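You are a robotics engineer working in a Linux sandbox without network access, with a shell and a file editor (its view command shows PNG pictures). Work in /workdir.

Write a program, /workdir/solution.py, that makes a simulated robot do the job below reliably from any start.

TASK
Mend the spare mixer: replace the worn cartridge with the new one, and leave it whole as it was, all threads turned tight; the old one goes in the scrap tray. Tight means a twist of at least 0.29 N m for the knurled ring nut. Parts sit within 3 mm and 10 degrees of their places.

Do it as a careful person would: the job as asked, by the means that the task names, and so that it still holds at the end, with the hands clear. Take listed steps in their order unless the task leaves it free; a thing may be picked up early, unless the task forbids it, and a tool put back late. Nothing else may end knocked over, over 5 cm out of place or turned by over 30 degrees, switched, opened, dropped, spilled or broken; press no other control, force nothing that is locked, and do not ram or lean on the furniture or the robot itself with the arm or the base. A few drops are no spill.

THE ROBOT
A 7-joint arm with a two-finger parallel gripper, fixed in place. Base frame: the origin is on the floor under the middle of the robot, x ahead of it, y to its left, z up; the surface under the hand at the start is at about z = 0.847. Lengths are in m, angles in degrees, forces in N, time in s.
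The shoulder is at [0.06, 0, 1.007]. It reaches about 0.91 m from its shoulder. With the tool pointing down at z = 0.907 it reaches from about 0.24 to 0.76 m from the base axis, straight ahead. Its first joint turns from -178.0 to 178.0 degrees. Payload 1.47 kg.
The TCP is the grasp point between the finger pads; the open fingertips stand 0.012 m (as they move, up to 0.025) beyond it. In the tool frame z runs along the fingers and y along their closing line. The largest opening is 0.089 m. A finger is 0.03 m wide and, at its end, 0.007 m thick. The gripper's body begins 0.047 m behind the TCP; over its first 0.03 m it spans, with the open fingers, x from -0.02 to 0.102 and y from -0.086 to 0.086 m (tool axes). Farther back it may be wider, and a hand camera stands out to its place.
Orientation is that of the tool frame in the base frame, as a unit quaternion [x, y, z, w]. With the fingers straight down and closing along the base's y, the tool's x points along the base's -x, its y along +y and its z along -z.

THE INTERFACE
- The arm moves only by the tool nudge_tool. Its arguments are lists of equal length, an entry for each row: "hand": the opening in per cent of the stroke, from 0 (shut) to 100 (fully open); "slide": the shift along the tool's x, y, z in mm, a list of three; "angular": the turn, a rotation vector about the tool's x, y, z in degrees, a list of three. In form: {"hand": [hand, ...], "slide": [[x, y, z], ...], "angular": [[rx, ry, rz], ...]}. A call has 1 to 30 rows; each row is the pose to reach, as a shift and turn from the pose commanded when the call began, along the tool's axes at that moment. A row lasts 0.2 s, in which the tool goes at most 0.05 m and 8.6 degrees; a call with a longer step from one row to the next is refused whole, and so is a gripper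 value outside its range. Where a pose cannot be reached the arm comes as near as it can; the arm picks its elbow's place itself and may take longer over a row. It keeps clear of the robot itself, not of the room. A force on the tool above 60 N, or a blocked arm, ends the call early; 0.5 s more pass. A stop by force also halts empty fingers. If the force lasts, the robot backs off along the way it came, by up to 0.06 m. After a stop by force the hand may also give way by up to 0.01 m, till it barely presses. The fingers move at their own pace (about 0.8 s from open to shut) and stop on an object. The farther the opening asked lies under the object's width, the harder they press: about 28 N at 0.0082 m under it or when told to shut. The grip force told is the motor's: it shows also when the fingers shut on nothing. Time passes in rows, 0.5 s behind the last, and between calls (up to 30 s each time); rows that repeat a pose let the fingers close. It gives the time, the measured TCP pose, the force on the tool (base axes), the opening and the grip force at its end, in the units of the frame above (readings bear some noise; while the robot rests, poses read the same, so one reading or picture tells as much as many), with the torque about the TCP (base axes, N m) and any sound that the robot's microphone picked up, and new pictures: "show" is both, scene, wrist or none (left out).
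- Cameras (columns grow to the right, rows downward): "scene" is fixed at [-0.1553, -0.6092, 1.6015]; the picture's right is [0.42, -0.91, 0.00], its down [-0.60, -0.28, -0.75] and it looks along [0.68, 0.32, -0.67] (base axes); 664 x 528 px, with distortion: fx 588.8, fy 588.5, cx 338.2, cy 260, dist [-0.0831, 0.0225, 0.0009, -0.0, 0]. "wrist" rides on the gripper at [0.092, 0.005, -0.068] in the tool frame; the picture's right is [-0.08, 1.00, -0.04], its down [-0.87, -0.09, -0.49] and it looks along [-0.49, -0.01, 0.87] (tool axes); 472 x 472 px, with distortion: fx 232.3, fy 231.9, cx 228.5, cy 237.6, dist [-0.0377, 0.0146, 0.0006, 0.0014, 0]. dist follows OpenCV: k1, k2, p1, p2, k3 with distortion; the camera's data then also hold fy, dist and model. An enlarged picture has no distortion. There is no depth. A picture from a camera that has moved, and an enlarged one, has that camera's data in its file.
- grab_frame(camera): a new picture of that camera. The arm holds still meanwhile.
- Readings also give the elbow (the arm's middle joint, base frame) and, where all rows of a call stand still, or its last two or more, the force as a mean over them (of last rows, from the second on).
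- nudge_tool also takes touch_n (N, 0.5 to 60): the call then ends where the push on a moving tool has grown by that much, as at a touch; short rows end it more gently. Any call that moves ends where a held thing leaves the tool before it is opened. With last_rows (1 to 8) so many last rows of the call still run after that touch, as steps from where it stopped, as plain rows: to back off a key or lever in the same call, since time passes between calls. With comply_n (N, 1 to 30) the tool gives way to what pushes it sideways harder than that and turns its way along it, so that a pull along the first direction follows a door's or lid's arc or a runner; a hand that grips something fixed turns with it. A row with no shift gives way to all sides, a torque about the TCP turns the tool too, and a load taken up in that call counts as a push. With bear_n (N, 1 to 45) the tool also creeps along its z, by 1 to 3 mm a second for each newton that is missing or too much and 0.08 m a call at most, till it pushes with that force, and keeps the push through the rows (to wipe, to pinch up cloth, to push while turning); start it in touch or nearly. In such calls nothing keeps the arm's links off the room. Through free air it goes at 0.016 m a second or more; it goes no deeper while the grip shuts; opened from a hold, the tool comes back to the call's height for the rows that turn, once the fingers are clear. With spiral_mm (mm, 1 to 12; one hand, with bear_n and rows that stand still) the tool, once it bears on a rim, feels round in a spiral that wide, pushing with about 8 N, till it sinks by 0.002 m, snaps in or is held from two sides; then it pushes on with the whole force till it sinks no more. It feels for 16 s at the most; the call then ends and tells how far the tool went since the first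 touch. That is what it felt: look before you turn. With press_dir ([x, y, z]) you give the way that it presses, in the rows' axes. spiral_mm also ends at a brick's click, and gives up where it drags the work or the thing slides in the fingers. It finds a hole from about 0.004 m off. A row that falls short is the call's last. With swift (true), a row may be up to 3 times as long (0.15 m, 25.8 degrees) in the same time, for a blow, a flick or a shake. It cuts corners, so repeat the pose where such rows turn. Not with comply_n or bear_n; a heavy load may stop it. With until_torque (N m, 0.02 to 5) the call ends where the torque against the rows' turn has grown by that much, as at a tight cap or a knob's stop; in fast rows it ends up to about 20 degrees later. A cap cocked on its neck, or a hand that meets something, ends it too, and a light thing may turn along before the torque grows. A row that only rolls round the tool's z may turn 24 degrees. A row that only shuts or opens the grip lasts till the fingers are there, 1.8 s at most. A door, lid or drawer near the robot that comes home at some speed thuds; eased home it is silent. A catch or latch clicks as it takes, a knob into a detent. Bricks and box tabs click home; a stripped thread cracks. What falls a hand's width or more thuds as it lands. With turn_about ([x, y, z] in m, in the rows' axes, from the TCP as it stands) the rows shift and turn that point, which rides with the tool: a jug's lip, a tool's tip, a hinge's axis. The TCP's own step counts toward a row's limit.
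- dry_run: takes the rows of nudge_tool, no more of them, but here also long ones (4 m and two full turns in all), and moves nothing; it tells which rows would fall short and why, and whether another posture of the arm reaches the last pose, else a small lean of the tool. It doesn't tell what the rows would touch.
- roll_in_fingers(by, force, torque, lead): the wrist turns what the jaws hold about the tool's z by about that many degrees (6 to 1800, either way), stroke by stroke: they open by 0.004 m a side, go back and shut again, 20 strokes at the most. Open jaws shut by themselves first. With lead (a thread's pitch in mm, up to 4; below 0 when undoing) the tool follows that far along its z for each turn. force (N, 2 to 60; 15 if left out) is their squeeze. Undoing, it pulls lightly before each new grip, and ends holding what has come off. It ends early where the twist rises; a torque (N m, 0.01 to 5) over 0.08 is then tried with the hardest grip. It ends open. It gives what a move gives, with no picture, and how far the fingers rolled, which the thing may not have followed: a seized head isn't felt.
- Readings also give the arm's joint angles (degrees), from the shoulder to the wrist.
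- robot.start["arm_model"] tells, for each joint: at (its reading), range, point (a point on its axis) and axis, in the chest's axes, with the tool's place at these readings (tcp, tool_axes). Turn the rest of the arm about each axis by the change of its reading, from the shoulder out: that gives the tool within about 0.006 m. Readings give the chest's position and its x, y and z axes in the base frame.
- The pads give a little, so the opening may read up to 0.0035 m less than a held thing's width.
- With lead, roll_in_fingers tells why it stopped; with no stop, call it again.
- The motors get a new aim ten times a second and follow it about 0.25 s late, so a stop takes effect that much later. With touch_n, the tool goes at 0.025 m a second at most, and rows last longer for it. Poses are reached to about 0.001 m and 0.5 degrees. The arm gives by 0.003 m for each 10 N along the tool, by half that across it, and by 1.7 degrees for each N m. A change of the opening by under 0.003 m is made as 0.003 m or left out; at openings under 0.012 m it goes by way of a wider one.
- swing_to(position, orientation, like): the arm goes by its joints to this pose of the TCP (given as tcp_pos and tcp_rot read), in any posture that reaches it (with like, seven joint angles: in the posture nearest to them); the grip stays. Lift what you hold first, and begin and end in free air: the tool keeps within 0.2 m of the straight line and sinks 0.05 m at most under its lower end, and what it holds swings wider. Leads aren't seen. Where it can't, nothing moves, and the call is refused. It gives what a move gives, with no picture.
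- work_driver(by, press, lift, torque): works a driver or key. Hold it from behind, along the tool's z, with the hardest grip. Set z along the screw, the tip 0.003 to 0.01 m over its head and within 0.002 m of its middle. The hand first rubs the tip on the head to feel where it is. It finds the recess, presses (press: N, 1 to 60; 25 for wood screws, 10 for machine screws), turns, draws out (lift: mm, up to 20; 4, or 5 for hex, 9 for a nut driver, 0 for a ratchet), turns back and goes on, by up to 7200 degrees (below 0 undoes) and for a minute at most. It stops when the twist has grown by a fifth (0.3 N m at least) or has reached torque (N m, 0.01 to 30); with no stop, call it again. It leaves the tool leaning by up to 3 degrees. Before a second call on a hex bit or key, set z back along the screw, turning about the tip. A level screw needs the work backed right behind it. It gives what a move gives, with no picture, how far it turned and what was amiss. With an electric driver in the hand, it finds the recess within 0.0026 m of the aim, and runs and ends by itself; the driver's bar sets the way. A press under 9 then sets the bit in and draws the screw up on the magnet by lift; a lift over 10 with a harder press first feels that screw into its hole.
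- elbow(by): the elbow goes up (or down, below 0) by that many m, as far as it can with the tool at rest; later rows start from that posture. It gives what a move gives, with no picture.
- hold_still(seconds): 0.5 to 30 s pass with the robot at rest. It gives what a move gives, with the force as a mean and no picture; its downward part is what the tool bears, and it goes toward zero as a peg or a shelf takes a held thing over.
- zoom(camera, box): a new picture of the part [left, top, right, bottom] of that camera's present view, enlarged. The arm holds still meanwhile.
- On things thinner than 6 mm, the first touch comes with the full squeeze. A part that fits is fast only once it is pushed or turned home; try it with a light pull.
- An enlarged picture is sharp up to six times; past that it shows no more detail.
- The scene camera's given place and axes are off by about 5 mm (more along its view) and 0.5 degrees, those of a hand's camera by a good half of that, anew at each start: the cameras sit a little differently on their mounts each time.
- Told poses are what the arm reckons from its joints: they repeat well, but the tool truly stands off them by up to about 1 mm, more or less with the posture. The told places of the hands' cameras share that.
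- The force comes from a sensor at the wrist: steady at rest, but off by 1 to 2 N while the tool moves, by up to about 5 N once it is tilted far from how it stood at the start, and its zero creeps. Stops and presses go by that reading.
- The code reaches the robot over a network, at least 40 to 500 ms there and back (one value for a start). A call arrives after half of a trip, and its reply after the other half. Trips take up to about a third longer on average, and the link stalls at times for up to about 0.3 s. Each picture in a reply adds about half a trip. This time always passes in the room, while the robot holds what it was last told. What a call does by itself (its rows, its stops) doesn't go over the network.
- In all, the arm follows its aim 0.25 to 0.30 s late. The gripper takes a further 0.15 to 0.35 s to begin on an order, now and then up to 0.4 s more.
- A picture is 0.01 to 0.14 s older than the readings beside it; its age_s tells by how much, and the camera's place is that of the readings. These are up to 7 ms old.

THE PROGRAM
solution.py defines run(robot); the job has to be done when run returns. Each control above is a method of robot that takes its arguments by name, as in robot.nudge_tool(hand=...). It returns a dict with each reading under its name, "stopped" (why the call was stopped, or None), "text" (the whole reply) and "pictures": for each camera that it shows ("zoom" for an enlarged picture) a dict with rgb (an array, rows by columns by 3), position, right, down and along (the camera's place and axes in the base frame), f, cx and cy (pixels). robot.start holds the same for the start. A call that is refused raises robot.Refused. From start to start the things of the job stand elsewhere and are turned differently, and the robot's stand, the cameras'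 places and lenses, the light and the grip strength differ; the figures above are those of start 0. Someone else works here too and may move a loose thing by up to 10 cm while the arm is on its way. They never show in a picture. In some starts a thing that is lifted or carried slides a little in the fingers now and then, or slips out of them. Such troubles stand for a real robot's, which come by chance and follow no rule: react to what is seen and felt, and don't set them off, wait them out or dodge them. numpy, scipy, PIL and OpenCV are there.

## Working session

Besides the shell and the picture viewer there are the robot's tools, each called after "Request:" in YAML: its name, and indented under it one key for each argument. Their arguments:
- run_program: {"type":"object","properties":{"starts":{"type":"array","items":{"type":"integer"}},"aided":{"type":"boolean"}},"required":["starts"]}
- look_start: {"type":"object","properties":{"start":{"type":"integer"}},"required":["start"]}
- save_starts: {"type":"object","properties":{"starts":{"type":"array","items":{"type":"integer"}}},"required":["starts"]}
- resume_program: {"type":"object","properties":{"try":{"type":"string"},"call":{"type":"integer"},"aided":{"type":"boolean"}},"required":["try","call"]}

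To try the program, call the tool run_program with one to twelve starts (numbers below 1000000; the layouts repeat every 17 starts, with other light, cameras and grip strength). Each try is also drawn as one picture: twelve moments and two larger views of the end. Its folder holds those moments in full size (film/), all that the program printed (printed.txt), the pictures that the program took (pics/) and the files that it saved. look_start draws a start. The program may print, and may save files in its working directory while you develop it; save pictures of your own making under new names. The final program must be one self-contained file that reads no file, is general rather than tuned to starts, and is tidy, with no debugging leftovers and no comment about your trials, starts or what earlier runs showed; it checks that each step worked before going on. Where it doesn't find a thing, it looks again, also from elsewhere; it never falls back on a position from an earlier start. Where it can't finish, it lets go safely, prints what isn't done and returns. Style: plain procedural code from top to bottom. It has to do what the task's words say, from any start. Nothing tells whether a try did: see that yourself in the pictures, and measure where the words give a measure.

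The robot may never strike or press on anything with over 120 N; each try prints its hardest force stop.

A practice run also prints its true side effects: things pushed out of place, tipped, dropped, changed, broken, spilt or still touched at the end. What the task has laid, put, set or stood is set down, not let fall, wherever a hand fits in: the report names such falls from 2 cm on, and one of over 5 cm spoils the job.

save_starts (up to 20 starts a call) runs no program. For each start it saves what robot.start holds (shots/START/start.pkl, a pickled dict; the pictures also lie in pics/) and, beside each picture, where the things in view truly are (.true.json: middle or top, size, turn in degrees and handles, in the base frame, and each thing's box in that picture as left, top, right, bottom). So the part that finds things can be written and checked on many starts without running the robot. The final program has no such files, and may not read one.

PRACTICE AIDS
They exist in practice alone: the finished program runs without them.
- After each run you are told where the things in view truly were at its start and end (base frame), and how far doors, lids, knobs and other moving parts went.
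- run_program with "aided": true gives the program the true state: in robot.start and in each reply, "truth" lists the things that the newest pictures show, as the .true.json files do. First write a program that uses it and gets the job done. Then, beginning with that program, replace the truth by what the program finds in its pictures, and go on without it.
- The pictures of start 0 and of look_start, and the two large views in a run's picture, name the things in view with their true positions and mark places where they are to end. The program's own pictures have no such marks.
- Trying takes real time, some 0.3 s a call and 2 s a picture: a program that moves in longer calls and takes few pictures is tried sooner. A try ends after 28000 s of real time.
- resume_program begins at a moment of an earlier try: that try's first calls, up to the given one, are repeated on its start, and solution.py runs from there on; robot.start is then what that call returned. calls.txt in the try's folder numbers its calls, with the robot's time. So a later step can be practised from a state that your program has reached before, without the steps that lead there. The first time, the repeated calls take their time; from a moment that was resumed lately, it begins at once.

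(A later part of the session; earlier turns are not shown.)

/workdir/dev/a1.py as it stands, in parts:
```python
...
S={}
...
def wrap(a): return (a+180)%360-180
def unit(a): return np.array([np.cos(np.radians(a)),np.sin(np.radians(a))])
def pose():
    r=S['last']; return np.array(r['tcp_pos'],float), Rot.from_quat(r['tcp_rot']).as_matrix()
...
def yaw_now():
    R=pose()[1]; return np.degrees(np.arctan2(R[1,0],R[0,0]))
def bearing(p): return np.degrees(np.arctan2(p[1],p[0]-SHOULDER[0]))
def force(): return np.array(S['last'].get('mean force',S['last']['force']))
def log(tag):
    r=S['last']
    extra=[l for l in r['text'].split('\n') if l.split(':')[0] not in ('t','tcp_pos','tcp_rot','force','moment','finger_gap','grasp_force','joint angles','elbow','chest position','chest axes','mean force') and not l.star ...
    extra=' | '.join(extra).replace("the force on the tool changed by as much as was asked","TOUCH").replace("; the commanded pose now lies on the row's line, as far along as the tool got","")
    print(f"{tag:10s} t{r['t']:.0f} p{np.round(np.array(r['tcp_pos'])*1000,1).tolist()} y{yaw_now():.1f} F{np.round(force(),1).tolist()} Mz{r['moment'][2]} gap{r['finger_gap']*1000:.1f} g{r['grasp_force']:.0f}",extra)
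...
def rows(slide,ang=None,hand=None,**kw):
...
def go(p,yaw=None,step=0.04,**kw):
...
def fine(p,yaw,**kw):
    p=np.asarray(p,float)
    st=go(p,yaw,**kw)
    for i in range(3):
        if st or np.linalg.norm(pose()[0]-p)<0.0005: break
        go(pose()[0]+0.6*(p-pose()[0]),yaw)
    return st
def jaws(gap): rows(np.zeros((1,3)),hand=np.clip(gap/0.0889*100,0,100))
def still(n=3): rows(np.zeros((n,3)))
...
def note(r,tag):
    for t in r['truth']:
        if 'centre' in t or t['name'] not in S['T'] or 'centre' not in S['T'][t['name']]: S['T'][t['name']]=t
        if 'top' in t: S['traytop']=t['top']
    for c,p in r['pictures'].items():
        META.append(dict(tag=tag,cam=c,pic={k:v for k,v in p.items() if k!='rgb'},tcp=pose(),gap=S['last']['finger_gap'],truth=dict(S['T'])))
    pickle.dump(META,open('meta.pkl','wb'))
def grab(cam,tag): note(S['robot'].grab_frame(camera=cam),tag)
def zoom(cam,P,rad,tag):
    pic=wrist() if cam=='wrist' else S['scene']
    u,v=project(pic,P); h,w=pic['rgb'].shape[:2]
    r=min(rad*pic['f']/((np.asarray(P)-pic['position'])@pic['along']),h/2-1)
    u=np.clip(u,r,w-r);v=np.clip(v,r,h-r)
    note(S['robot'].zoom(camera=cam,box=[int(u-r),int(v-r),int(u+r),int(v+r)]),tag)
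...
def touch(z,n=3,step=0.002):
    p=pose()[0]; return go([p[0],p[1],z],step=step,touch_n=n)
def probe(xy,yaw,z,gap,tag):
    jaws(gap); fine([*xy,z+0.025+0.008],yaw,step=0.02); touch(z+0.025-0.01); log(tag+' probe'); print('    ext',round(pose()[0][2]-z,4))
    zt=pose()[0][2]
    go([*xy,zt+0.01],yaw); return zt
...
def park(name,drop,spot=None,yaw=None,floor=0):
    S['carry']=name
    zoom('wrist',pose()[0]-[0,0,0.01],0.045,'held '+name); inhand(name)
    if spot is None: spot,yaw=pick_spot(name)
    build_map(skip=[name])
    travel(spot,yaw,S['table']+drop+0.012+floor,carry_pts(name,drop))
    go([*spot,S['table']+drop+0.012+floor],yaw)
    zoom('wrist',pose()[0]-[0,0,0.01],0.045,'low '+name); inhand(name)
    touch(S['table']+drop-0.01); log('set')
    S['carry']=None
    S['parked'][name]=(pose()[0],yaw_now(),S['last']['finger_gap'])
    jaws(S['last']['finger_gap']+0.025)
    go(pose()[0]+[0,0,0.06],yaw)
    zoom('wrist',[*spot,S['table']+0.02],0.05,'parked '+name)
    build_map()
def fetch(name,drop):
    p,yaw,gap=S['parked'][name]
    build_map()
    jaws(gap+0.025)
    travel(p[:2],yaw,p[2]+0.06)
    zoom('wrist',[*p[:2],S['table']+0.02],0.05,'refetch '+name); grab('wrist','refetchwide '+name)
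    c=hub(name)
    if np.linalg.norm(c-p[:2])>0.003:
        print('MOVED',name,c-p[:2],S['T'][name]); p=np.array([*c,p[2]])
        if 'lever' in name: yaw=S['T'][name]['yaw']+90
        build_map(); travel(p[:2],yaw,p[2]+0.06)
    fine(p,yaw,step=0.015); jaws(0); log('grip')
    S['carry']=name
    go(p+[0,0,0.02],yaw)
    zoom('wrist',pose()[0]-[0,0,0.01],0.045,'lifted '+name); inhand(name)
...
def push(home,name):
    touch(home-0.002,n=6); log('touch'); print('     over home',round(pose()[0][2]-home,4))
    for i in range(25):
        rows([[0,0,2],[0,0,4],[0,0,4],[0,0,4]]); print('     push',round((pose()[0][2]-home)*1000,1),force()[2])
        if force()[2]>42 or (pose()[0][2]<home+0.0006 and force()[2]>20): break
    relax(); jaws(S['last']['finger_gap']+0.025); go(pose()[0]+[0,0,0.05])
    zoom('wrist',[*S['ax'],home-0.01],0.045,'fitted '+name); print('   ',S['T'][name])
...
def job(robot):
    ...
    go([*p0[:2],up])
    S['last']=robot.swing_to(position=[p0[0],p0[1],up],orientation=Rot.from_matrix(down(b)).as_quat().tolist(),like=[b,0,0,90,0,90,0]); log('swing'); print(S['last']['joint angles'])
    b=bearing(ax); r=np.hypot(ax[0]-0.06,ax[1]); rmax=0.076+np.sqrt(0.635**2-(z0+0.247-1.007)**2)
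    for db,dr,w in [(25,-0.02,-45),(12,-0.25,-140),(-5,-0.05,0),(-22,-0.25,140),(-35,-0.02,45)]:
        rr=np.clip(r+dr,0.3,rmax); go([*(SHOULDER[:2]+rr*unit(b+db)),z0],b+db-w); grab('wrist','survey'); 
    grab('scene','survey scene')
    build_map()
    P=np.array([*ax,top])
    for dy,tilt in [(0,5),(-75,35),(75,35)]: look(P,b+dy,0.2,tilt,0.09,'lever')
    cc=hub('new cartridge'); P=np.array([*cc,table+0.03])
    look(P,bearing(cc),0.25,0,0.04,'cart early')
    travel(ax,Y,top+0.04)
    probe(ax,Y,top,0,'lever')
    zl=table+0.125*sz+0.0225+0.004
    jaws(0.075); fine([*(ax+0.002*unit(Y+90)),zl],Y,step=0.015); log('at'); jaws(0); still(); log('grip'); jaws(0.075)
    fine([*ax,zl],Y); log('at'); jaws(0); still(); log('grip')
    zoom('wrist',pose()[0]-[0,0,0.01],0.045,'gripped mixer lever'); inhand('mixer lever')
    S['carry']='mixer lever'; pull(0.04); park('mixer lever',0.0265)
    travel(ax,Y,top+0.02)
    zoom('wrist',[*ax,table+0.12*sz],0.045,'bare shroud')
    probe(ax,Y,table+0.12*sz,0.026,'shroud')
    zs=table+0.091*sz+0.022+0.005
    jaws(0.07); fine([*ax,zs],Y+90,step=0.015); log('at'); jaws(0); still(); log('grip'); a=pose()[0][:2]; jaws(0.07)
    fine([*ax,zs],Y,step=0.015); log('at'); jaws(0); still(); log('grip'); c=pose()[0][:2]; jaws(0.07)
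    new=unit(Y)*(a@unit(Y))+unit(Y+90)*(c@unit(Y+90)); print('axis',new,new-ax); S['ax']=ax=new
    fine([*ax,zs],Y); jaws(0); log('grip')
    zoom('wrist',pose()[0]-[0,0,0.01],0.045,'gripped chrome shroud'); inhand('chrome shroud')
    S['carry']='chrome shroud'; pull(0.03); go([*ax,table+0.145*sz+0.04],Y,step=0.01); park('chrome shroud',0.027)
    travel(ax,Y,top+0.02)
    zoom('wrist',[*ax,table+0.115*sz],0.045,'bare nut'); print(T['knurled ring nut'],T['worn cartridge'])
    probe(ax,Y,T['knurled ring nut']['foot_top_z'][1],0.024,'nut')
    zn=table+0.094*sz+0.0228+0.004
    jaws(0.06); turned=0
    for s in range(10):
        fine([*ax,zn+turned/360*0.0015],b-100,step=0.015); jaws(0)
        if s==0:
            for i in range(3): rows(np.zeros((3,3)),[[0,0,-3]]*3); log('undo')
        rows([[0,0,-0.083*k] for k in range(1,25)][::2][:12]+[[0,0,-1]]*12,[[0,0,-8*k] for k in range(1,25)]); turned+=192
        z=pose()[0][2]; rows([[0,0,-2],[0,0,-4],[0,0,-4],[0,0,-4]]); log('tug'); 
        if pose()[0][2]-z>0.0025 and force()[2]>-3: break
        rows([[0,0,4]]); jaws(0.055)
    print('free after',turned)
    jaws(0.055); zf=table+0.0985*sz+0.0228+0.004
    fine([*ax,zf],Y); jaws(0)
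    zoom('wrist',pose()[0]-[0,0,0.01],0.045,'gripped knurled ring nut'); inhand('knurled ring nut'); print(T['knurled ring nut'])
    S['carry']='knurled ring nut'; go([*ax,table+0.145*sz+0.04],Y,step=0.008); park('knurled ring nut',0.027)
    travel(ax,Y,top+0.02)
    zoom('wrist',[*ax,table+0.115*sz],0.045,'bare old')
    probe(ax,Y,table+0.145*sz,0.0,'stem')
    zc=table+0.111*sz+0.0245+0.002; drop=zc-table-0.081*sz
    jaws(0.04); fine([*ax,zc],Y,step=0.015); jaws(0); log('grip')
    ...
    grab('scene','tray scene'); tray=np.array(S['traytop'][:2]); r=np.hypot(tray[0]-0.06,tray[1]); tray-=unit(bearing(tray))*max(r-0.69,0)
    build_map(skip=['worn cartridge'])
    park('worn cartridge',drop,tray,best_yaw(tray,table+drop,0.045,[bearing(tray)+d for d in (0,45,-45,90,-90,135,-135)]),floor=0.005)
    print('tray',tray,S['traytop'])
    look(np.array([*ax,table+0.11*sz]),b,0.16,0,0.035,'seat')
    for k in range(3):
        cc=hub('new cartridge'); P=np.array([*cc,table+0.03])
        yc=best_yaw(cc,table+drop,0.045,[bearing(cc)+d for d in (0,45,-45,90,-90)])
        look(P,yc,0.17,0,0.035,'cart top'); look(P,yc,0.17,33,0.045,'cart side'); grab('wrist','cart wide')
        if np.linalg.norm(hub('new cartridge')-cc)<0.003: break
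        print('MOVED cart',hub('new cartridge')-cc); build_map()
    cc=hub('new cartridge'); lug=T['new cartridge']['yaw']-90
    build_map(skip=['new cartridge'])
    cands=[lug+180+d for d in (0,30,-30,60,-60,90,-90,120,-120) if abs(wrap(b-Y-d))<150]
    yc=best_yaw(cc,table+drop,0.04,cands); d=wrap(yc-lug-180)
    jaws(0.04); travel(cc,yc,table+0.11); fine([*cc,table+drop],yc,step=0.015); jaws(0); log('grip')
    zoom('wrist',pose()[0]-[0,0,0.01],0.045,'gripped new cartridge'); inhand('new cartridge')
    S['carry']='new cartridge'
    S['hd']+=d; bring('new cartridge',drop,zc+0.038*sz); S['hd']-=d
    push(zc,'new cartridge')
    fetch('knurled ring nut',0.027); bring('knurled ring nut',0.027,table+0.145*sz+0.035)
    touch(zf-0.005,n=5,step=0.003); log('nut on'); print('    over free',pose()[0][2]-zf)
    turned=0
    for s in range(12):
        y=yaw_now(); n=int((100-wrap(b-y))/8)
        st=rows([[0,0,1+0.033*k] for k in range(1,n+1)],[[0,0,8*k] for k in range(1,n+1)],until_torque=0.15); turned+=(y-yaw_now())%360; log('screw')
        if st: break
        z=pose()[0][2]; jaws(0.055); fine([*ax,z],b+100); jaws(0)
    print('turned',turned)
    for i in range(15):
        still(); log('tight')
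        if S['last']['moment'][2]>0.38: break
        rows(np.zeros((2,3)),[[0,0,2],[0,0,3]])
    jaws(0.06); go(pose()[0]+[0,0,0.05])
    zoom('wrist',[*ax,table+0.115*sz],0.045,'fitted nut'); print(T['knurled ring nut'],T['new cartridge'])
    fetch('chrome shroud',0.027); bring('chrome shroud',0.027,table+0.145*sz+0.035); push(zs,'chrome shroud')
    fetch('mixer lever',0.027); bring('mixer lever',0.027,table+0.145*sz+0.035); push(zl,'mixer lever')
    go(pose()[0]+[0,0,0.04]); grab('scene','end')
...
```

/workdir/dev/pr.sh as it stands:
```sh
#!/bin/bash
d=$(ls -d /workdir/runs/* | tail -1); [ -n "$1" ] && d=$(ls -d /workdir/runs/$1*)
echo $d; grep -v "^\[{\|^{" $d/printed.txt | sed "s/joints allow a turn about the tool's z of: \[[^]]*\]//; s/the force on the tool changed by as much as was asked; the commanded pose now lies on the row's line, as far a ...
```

View /workdir/dev/v.png

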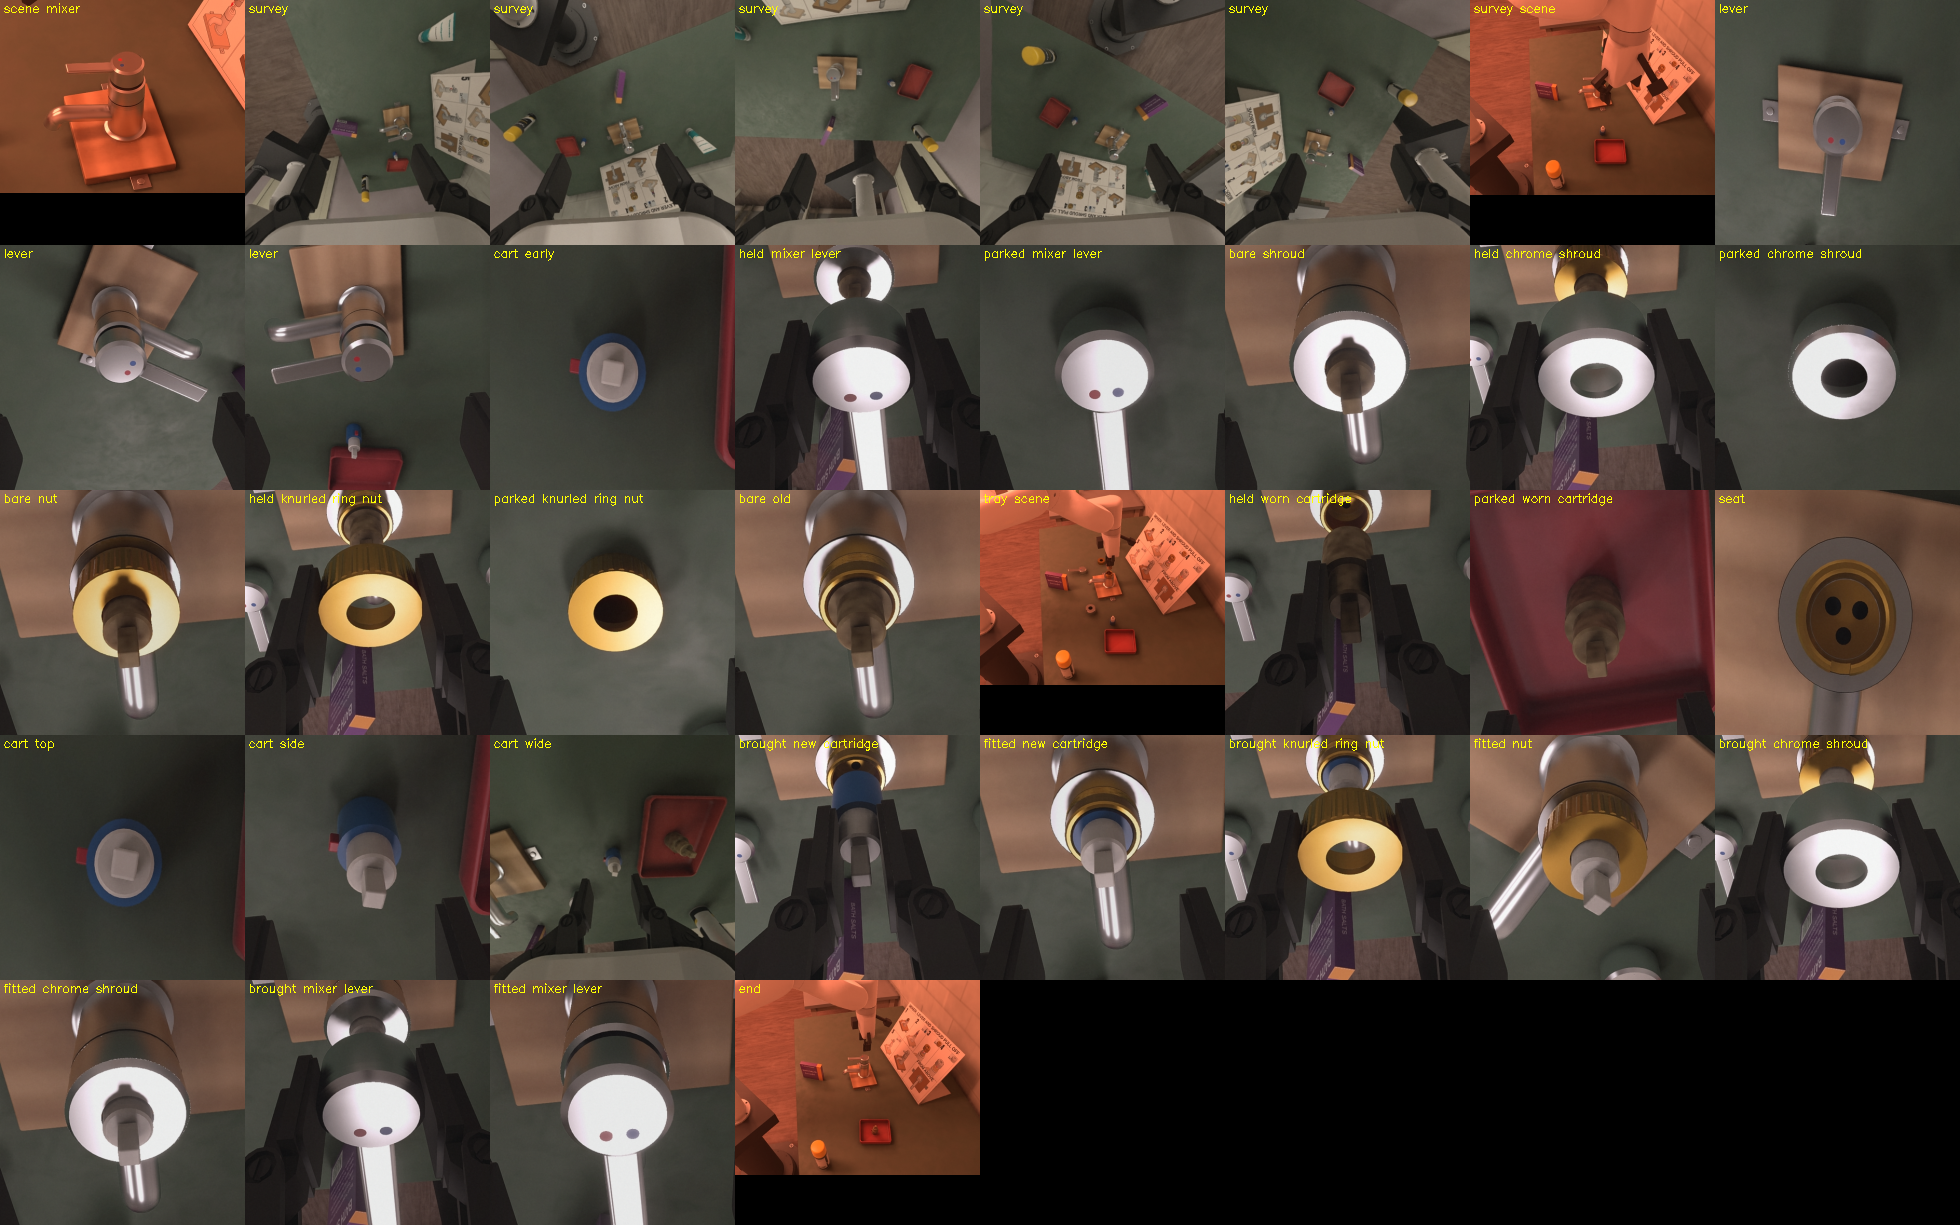

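```bash
cd /workdir && for s in 1 16; do grep "inhand\|^{'name': 'kn" runs/008_start$s/printed.txt | sed "s/'name': //; s/'size': \[[^]]*\], //g; s/ *inhand//" | cut -c1-110; done; grep -n " 3[789][0-9]\.\| 40[0-9]\." runs/008_start16/calls.txt | head -3;  grep "nut on\|screw" runs/008_start16/printed.txt | cut -c1-100; awk '$2>444 && $2<462' runs/008_start16/calls.txt
```

```text
 mixer lever [-29.3   0.8   9.6] dyaw -90.2 tilt 0
 mixer lever [-29.4   0.4  10.2] dyaw -90.2 tilt 0
 mixer lever [-29.4  -0.7   9.9] dyaw -90.7 tilt 1
 chrome shroud [-0.6  0.9 12.3] dyaw -90.3 tilt 0
 chrome shroud [-0.4  1.1 11.9] dyaw -90.8 tilt 0
 chrome shroud [-0.8  0.9 12.2] dyaw -90.7 tilt 0
{'knurled ring nut', 'centre': [0.453, -0.4, 0.935], 'yaw': -140.0, 'tilt': 0, 'foot_top_z': [0.924, 0.945]} {
 knurled ring nut [-0.5  1.  17.1] dyaw 157.9 tilt 0
{'knurled ring nut', 'centre': [0.453, -0.4, 0.939], 'yaw': 108.0, 'tilt': 0, 'foot_top_z': [0.928, 0.949]}
 knurled ring nut [-0.9  0.4 17. ] dyaw 157.1 tilt 1
 knurled ring nut [-0.5  0.2 17.1] dyaw 157.0 tilt 1
 worn cartridge [-2.8  0.3 23.8] dyaw -89.6 tilt 0
 worn cartridge [-1.9  0.2 24.5] dyaw -89.7 tilt 2
 worn cartridge [-2.7  0.9 23.6] dyaw -89.8 tilt 2
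 new cartridge [-1.4  0.1 24.1] dyaw -89.6 tilt 0
 new cartridge [-1.9  0.3 24.7] dyaw -89.9 tilt 0
 knurled ring nut [-0.4  0.5 17.1] dyaw 157.8 tilt 1
 knurled ring nut [-0.7 -0.  21. ] dyaw 157.1 tilt 1
{'knurled ring nut', 'centre': [0.453, -0.4, 0.935], 'yaw': -94.0, 'tilt': 0, 'foot_top_z': [0.924, 0.945]} {'
 chrome shroud [-0.8  0.4 12.9] dyaw -90.6 tilt 0
 chrome shroud [-1.1  1.2 12.8] dyaw -90.6 tilt 0
 mixer lever [-29.3  -0.    9.3] dyaw -90.1 tilt 1
 mixer lever [-29.7  -0.   10.3] dyaw -89.9 tilt 0
 mixer lever [-28.1  -0.3  12.4] dyaw -90.1 tilt 0
 mixer lever [-27.2  -0.2  11.3] dyaw -90.1 tilt 0
 mixer lever [-27.3   0.4  11.3] dyaw -90.1 tilt 0
 chrome shroud [-0.4  0.6 15.3] dyaw -90.0 tilt 0
 chrome shroud [-0.2  0.2 15.4] dyaw -90.0 tilt 1
 chrome shroud [ 0.7  0.7 15. ] dyaw -90.2 tilt 0
{'knurled ring nut', 'centre': [0.52, -0.422, 0.682], 'yaw': -135.0, 'tilt': 0, 'foot_top_z': [0.673, 0.691]} 
 knurled ring nut [ 1.1 -0.1 18. ] dyaw -10.0 tilt 0
{'knurled ring nut', 'centre': [0.521, -0.422, 0.686], 'yaw': -55.0, 'tilt': 0, 'foot_top_z': [0.677, 0.695]}
 knurled ring nut [ 0.7  0.  17.9] dyaw -10.0 tilt 0
 knurled ring nut [ 0.8 -0.1 18.1] dyaw -10.2 tilt 0
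 worn cartridge [-1.8  0.4 24.4] dyaw -90.2 tilt 0
 worn cartridge [-2.1  0.3 24.1] dyaw -90.2 tilt 1
 worn cartridge [-1.3  0.2 24.6] dyaw -90.4 tilt 0
 new cartridge [-1.6 -0.6 24.4] dyaw -89.8 tilt 0
 new cartridge [-1.4  0.7 24.8] dyaw -90.1 tilt 0
 knurled ring nut [ 1.8 -0.1 18.8] dyaw -10.2 tilt 0
 knurled ring nut [ 1.   0.5 18.1] dyaw -9.6 tilt 1
{'knurled ring nut', 'centre': [0.52, -0.422, 0.682], 'yaw': -147.0, 'tilt': 0, 'foot_top_z': [0.673, 0.691]} 
 chrome shroud [ 0.4  0.6 14.4] dyaw -90.4 tilt 1
 chrome shroud [ 0.   0.1 14.3] dyaw -90.1 tilt 0
 mixer lever [-26.6  -0.6  11.1] dyaw -90.5 tilt 0
 mixer lever [-27.2   0.3  12.5] dyaw -90.8 tilt 0
251:251 371.1 s nudge_tool
252:252 372.8 s nudge_tool
253:253 374.7 s nudge_tool
nut on     t362 p[520.1, -421.4, 713.4] y-45.3 F[0.2, 0.2, -0.7] Mz0.0 gap39.5 g28 stopped in row 15
screw      t365 p[520.6, -421.9, 712.4] y-141.2 F[1.2, -0.1, -0.4] Mz0.0 gap39.5 g28 
screw      t380 p[520.4, -422.2, 711.3] y-142.8 F[-0.2, 0.0, 3.1] Mz0.03 gap39.3 g27 
screw      t398 p[520.5, -421.7, 710.4] y-142.4 F[-0.8, 0.4, 3.3] Mz0.03 gap38.7 g27 
screw      t414 p[520.5, -421.8, 709.5] y-134.6 F[0.4, 0.3, 3.4] Mz0.03 gap38.7 g28 
screw      t431 p[520.1, -422.3, 708.2] y-135.1 F[-1.0, -0.9, 3.8] Mz0.03 gap39.5 g27 
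screw      t447 p[520.5, -422.0, 707.1] y-134.8 F[0.1, 0.8, 3.3] Mz0.03 gap38.7 g28 
screw      t460 p[520.8, -422.1, 706.3] y-35.9 F[0.2, 0.1, 1.2] Mz-0.2 gap39.3 g28 stopped in row 14
282 447.0 s nudge_tool
283 448.2 s nudge_tool
284 453.2 s nudge_tool
285 454.6 s nudge_tool
286 455.4 s nudge_tool
287 457.1 s nudge_tool
288 460.3 s nudge_tool
289 461.5 s nudge_tool
```

```bash
cd /workdir && sed -n '1,/^def job/p' dev/a1.py | head -n -1 > dev/lib1.py && cat >> dev/lib1.py <<'E'
def resume(robot,hand):
    S.update(robot=robot,last=robot.start,hand=hand,T={},parked={})
    r=robot.grab_frame(camera='wrist'); w=r['pictures']['wrist']; p,R=pose()
    S['cam']=dict(w,position=R.T@(w['position']-p),right=R.T@w['right'],down=R.T@w['down'],along=R.T@w['along'])
    note(r,'start'); r=robot.grab_frame(camera='scene'); note(r,'start'); S['scene']=r['pictures']['scene']
def tr(*names):
    grab('wrist','x')
    for n in names:
        t=S['T'].get(n)
        if t: print('     ',n,t['centre'],t['yaw'],t['tilt'],t['foot_top_z'])
def torques(n=8):
    m=[]
    for i in range(n):
        S['last']=S['robot'].hold_still(seconds=0.5); m.append(S['last']['moment'][2])
    print('    yaw',round(yaw_now(),1),'gap',S['last']['finger_gap'],'Mz',m,'mean',round(np.mean(m),3)); return np.mean(m)
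E
cat > dev/e6.py <<'E'
def run(robot):
    resume(robot,0.0); N='knurled ring nut'
    ax=[0.5206,-0.4218]
    jaws(0.055); fine([*ax,0.6975],-40,step=0.01); log('at'); tr(N)
    S['last']=robot.roll_in_fingers(by=500,force=20,torque=0.38,lead=1.5); log('roll'); tr(N)
    S['hand']=60
    fine([*ax,0.6975],0,step=0.01); jaws(0); log('grip'); torques(); print(S['last']['text'])
    for i in range(8):
        rows(np.zeros((2,3)),[[0,0,1],[0,0,2]]); torques(); tr(N)
    for i in range(3):
        rows(np.zeros((4,3)),[[0,0,2],[0,0,4],[0,0,6],[0,0,8]]); torques(); tr(N)
E
cat dev/lib1.py dev/e6.py > solution.py
```

```text
(no output)
```

Request:
resume_program:
  try: "008_start16"
  call: 282
  aided: true

```text
start 16: the program ran to its end; ended at 594 s after 129 calls; force stops 0; side effects: mixer nut is still touched; picture: runs/009_start16/film.png
truly, at the start (base frame, m): new cartridge middle [0.451, -0.575, 0.622], turned 133.0 degrees; chrome shroud middle [0.52, -0.422, 0.683], turned -135.0 degrees; mixer lever middle [0.501, -0.402, 0.714], turned -135.0 degrees; scrap tray top [0.271, -0.568, 0.598], turned 102.0 degrees; toothbrush cup middle [0.24, -0.296, 0.641], turned -115.0 degrees
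truly, at the end (base frame, m): new cartridge middle [0.519, -0.421, 0.69], turned -135.0 degrees; knurled ring nut middle [0.52, -0.422, 0.682], turned -151.0 degrees; chrome shroud middle [0.641, -0.293, 0.607], turned -135.0 degrees; mixer lever middle [0.501, -0.232, 0.609], turned -135.0 degrees; worn cartridge middle [0.271, -0.567, 0.625], turned -160.0 degrees; scrap tray top [0.271, -0.568, 0.598], turned 102.0 degrees; leaflet middle [0.719, -0.632, 0.716], turned -124.0 degrees; scrap tray middle [0.271, -0.568, 0.605], turned 102.0 degrees; toothbrush cup middle [0.24, -0.296, 0.641], turned -115.0 degrees
gap59.3 g0 fingers rolled: 98.0 | strokes: 3 | stopped: the twist at the wrist rose to the torque asked for
      knurled ring nut [0.52, -0.422, 0.682] -149.0 0 [0.673, 0.691]
grip       t476 p[520.5, -421.8, 697.5] y-0.2 F[0.3, -0.1, 0.8] Mz-0.13 gap39.3 g28 
    yaw -0.1 gap 0.0393 Mz [0.05, -0.12, -0.05, -0.03, -0.09, -0.04, -0.08, -0.07] mean -0.054
t: 484.9
tcp_pos: [0.5205, -0.4218, 0.6975]
tcp_rot: [1.0, -0.001, -0.002, 0.002]
force: [1.1, -1.0, 0.7]
mean force: [0.23, -0.37, 1.16]
moment: [-0.07, -0.03, -0.07]
finger_gap: 0.0393
grasp_force: 27.2
joint angles: [-42.0, 51.6, -0.6, 86.5, 0.3, 41.9, -42.4]
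elbow: [0.255, -0.1759, 1.1479]
chest position: [-0.0001, 0.0, 1.007]
chest axes: [[1.0, 0.0, 0.0], [0.0, 1.0, 0.0], [0.0, 0.0, 1.0]]
    yaw -2.2 gap 0.0395 Mz [0.14, 0.14, 0.2, 0.11, 0.08, -0.07, -0.08, -0.1] mean 0.053
      knurled ring nut [0.52, -0.422, 0.682] -149.0 0 [0.673, 0.691]
    yaw -4.1 gap 0.0395 Mz [0.16, 0.13, 0.17, 0.03, -0.1, 0.16, -0.03, 0.07] mean 0.074
      knurled ring nut [0.52, -0.422, 0.682] -149.0 0 [0.673, 0.691]
    yaw -6.4 gap 0.0393 Mz [0.17, 0.17, 0.07, -0.11, -0.15, -0.11, -0.06, -0.17] mean -0.024
      knurled ring nut [0.52, -0.422, 0.682] -149.0 0 [0.673, 0.691]
    yaw -8.3 gap 0.0393 Mz [-0.02, -0.09, -0.16, -0.14, -0.15, -0.16, 0.09, 0.09] mean -0.068
      knurled ring nut [0.52, -0.422, 0.682] -149.0 0 [0.673, 0.691]
    yaw -10.4 gap 0.0393 Mz [-0.11, 0.0, -0.14, 0.03, -0.24, -0.23, -0.08, 0.02] mean -0.094
      knurled ring nut [0.52, -0.422, 0.682] -149.0 0 [0.673, 0.691]
    yaw -12.1 gap 0.0387 Mz [0.21, -0.05, -0.04, -0.21, -0.16, -0.1, -0.16, 0.09] mean -0.053
      knurled ring nut [0.52, -0.422, 0.682] -149.0 0 [0.673, 0.691]
    yaw -14.3 gap 0.0387 Mz [0.39, 0.29, 0.21, 0.24, 0.2, 0.15, 0.21, 0.07] mean 0.22
      knurled ring nut [0.52, -0.422, 0.682] -149.0 0 [0.673, 0.691]
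    yaw -16.1 gap 0.0387 Mz [0.35, 0.28, 0.2, 0.21, 0.21, 0.15, 0.18, 0.18] mean 0.22
      knurled ring nut [0.52, -0.422, 0.682] -150.0 0 [0.673, 0.691]
    yaw -23.9 gap 0.0393 Mz [0.33, 0.21, 0.15, 0.2, 0.11, 0.16, 0.22, 0.11] mean 0.186
      knurled ring nut [0.52, -0.422, 0.682] -150.0 0 [0.673, 0.691]
    yaw -32.0 gap 0.0393 Mz [0.07, 0.12, 0.01, -0.04, -0.07, 0.02, 0.02, 0.01] mean 0.018
      knurled ring nut [0.52, -0.422, 0.682] -150.0 0 [0.673, 0.691]
    yaw -39.8 gap 0.0387 Mz [0.38, 0.25, 0.22, 0.17, 0.16, 0.14, 0.12, 0.14] mean 0.198
      knurled ring nut [0.52, -0.422, 0.682] -151.0 0 [0.673, 0.691]
```

```bash
cd /workdir && dev/pr.sh 009 | head -8
```

```text
/workdir/runs/009_start16
at         t454 p[520.4, -421.8, 697.6] y-40.0 F[0.2, 0.0, 0.6] Mz0.0 gap55.1 g0 
      knurled ring nut [0.52, -0.422, 0.682] -47.0 0 [0.673, 0.691]
roll       t471 p[520.4, -422.8, 697.4] y-105.0 F[0.5, 0.3, 0.7] Mz0.0 gap59.3 g0 fingers rolled: 98.0 | strokes: 3 | stopped: the twist at the wrist rose to the torque asked for
      knurled ring nut [0.52, -0.422, 0.682] -149.0 0 [0.673, 0.691]
grip       t476 p[520.5, -421.8, 697.5] y-0.2 F[0.3, -0.1, 0.8] Mz-0.13 gap39.3 g28 
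    yaw -0.1 gap 0.0393 Mz [0.05, -0.12, -0.05, -0.03, -0.09, -0.04, -0.08, -0.07] mean -0.054
t: 484.9
```

```bash
cd /workdir && cat > dev/e6.py <<'E'
def run(robot):
    resume(robot,0.0); N='knurled ring nut'
    ax=[0.5206,-0.4218]
    jaws(0.055); fine([*ax,0.6965],88,step=0.01); jaws(0); log('at')
    rows(np.zeros((8,3)),[[0,0,9*k] for k in range(1,9)])
    for i in range(20):
        rows(np.zeros((1,3)),[[0,0,2]]); m=S['last']['moment'][2]; grab('wrist','x'); print(round(yaw_now()),S['T'][N]['yaw'],m,S['last']['finger_gap'],end=' | ')
    print()
    for tq in (0.35,0.4,0.45,0.5,0.6,0.8,1.5):
        S['last']=robot.roll_in_fingers(by=60,force=28,torque=tq,lead=1.5); log('roll %s'%tq); tr(N)
E
cat dev/lib1.py dev/e6.py > solution.py
```

```text
(no output)
```

Request:
resume_program:
  try: "008_start16"
  call: 282
  aided: true

```text
start 16: the program ran to its end; ended at 564 s after 64 calls; force stops 0; side effects: the hand isn't clear of mixer cartridge; picture: runs/010_start16/film.png
truly, at the start (base frame, m): new cartridge middle [0.451, -0.575, 0.622], turned 133.0 degrees; chrome shroud middle [0.52, -0.422, 0.683], turned -135.0 degrees; mixer lever middle [0.501, -0.402, 0.714], turned -135.0 degrees; scrap tray top [0.271, -0.568, 0.598], turned 102.0 degrees; toothbrush cup middle [0.24, -0.296, 0.641], turned -115.0 degrees
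truly, at the end (base frame, m): new cartridge middle [0.519, -0.421, 0.69], turned -135.0 degrees; knurled ring nut middle [0.52, -0.422, 0.682], turned -153.0 degrees; chrome shroud middle [0.641, -0.293, 0.607], turned -135.0 degrees; mixer lever middle [0.501, -0.232, 0.609], turned -135.0 degrees; worn cartridge middle [0.271, -0.567, 0.625], turned -160.0 degrees; scrap tray top [0.271, -0.568, 0.598], turned 102.0 degrees; leaflet middle [0.719, -0.632, 0.716], turned -124.0 degrees; scrap tray middle [0.271, -0.568, 0.605], turned 102.0 degrees; toothbrush cup middle [0.24, -0.296, 0.641], turned -115.0 degrees
at         t460 p[520.5, -422.3, 696.6] y88.2 F[0.6, -0.3, 0.7] Mz0.01 gap38.7 g28 
14 -121.0 0.01 0.0387 | 12 -123.0 -0.02 0.0387 | 10 -125.0 0.04 0.0387 | 8 -127.0 0.02 0.0387 | 6 -129.0 0.01 0.0387 | 4 -131.0 0.03 0.0387 | 2 -133.0 0.04 0.0387 | 0 -135.0 0.07 0.0387 | -2 -137.0 -0.03 0.0387 | -3 -139.0 0.19 0.0387 | -5 -140.0 0.24 0.0387 | -7 -142.0 0.23 0.0387 | -9 -144.0 0.29 0.0387 | -11 -146.0 0.39 0.0387 | -13 -148.0 0.35 0.0387 | -15 -149.0 0.55 0.0387 | -17 -150.0 0.6 0.0387 | -19 -151.0 0.48 0.0393 | -21 -151.0 0.42 0.0393 | -23 -151.0 0.4 0.0393 | 
roll 0.35  t491 p[520.5, -422.3, 696.3] y-83.8 F[0.2, -0.2, 0.6] Mz0.0 gap59.3 g0 fingers rolled: 60.0 | strokes: 1
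      knurled ring nut [0.52, -0.422, 0.682] -152.0 0 [0.673, 0.691]
roll 0.4   t504 p[520.6, -422.2, 696.9] y-84.3 F[0.4, 0.0, 0.5] Mz0.0 gap58.5 g0 fingers rolled: 1.0 | strokes: 2 | stopped: the twist at the wrist rose to the torque asked for
      knurled ring nut [0.52, -0.422, 0.682] -152.0 0 [0.673, 0.691]
roll 0.45  t518 p[520.3, -422.4, 696.9] y-85.5 F[0.3, -0.1, 0.8] Mz0.01 gap58.5 g0 fingers rolled: 0.0 | strokes: 2 | stopped: the twist at the wrist rose to the torque asked for
      knurled ring nut [0.52, -0.422, 0.682] -152.0 0 [0.673, 0.691]
roll 0.5   t525 p[519.5, -422.4, 697.0] y-145.1 F[0.5, 0.2, 0.7] Mz0.01 gap58.8 g0 fingers rolled: 60.0 | strokes: 1
      knurled ring nut [0.52, -0.422, 0.682] -152.0 0 [0.673, 0.691]
roll 0.6   t533 p[519.2, -422.0, 697.1] y154.5 F[0.2, -0.1, 0.9] Mz0.0 gap58.8 g0 fingers rolled: 60.0 | strokes: 1
      knurled ring nut [0.52, -0.422, 0.682] -153.0 0 [0.673, 0.691]
roll 0.8   t549 p[520.1, -422.6, 697.4] y139.8 F[0.0, 0.3, 1.3] Mz0.01 gap59.3 g0 fingers rolled: 60.0 | strokes: 1
      knurled ring nut [0.52, -0.422, 0.682] -153.0 0 [0.673, 0.691]
roll 1.5   t564 p[521.0, -422.8, 697.7] y134.6 F[0.1, -0.3, 0.9] Mz0.0 gap58.5 g0 fingers rolled: 60.0 | strokes: 1
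      knurled ring nut [0.52, -0.422, 0.682] -153.0 0 [0.673, 0.691]
```

```bash
cd /workdir && dev/pr.sh 010 900| head -3
```

```text
/workdir/runs/010_start16
at         t460 p[520.5, -422.3, 696.6] y88.2 F[0.6, -0.3, 0.7] Mz0.01 gap38.7 g28 
14 -121.0 0.01 0.0387 | 12 -123.0 -0.02 0.0387 | 10 -125.0 0.04 0.0387 | 8 -127.0 0.02 0.0387 | 6 -129.0 0.01 0.0387 | 4 -131.0 0.03 0.0387 | 2 -133.0 0.04 0.0387 | 0 -135.0 0.07 0.0387 | -2 -137.0 -0.03 0.0387 | -3 -139.0 0.19 0.0387 | -5 -140.0 0.24 0.0387 | -7 -142.0 0.23 0.0387 | -9 -144.0 0.29 0.0387 | -11 -146.0 0.39 0.0387 | -13 -148.0 0.35 0.0387 | -15 -149.0 0.55 0.0387 | -17 -150.0 0.6 0.0387 | -19 -151.0 0.48 0.0393 | -21 -151.0 0.42 0.0393 | -23 -151.0 0.4 0.0393 | 
```

```bash
cd /workdir && python3 - <<'E'
s=open('dev/a1.py').read()
s=s.replace("def jaws(gap)","""def spin(yaw):
    b=bearing(pose()[0]); a=wrap(b-yaw)-wrap(b-yaw_now()); n=int(abs(a)/22)+1
    rows(np.zeros((n,3)),[[0,0,a*k/n] for k in range(1,n+1)])
def jaws(gap)""")
s=s.replace("""    jaws(0.075); fine([*(ax+0.002*unit(Y+90)),zl],Y,step=0.015); log('at'); jaws(0); still(); log('grip'); jaws(0.075)
    fine([*ax,zl],Y);""","""    jaws(0.075); fine([*ax,zl],Y,step=0.015);""")
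s=s.replace("probe(ax,Y,top,0,'lever')","probe(ax,Y,table+0.1535*sz,0,'lever')")
s=s.replace("[(0,5),(-75,35),(75,35)]","[(0,5),(-85,30),(85,30)]")
s=s.replace("""        fine([*ax,zn+turned/360*0.0015],b-100,step=0.015); jaws(0)""","""        spin(b-110); fine([*ax,zn+turned/360*0.0015],b-110,step=0.015); jaws(0)""")
s=s.replace("rows([[0,0,-0.083*k] for k in range(1,25)][::2][:12]+[[0,0,-1]]*12,[[0,0,-8*k] for k in range(1,25)]); turned+=192","rows([[0,0,-0.083*k] for k in range(1,13)],[[0,0,-20*k] for k in range(1,13)]); turned+=240")
s=s.replace("zn=table+0.094*sz+0.0228+0.004","zn=table+0.091*sz+0.0232+0.003").replace("zf=table+0.0985*sz+0.0228+0.004","zf=table+0.0985*sz+0.0232+0.003; spin(Y)")
s=s.replace("""    touch(zf-0.005,n=5,step=0.003); log('nut on'); print('    over free',pose()[0][2]-zf)""","""    for i in range(4):
        touch(zf-0.005,n=5+2*i,step=0.003); log('nut on'); print('    over free',pose()[0][2]-zf)
        if pose()[0][2]<zf+0.001: break
    jaws(0.055); spin(b+110); fine([*ax,zn+0.002],b+110); jaws(0)""")
s=s.replace("n=int((100-wrap(b-y))/8)","n=24").replace("[[0,0,1+0.033*k] for k in range(1,n+1)],[[0,0,8*k] for k in range(1,n+1)],until_torque=0.15","[[0,0,1+0.04*k] for k in range(1,n+1)],[[0,0,10*k] for k in range(1,n+1)],until_torque=0.15")
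s=s.replace("z=pose()[0][2]; jaws(0.055); fine([*ax,z],b+100); jaws(0)","jaws(0.055); rows([[0,0,-2]]); spin(b+110); fine([*ax,zn+0.001],b+110); jaws(0)")
a=s.index("    for i in range(15):\n        still(); log('tight')"); b=s.index("    jaws(0.06); go(pose()[0]+[0,0,0.05])")
s=s[:a]+"""    jaws(0.055); rows([[0,0,-2]]); spin(b+30); grab('wrist','seated'); print('   nutyaw',T['knurled ring nut']['yaw'])
    for tq in (0.4,0.4):
        fine([*ax,zn],b+30); S['last']=robot.roll_in_fingers(by=60,force=28,torque=tq,lead=1.5); S['hand']=S['last']['finger_gap']/0.000889; log('tight'); zoom('wrist',[*ax,table+0.115*sz],0.03,'tight'); print('   nutyaw',T['knurled ring nut']['yaw'])
"""+s[b:]
s=s.replace("; grab('wrist','refetchwide '+name)","").replace("""    zoom('wrist',[*spot,S['table']+0.02],0.05,'parked '+name)""","""    zoom('wrist',[*spot,S['table']+0.02],0.1,'parked '+name)""")
s=s.replace("grab('wrist','cart wide')","grab('wrist','cart wide')")
s=s.replace("if force()[2]>42 or (pose()[0][2]<home+0.0006 and force()[2]>20): break","if force()[2]>42 or 'snap' in S['last']['text']: break")
open('dev/a1.py','w').write(s)
E
cp dev/a1.py solution.py
```

```text
(no output)
```

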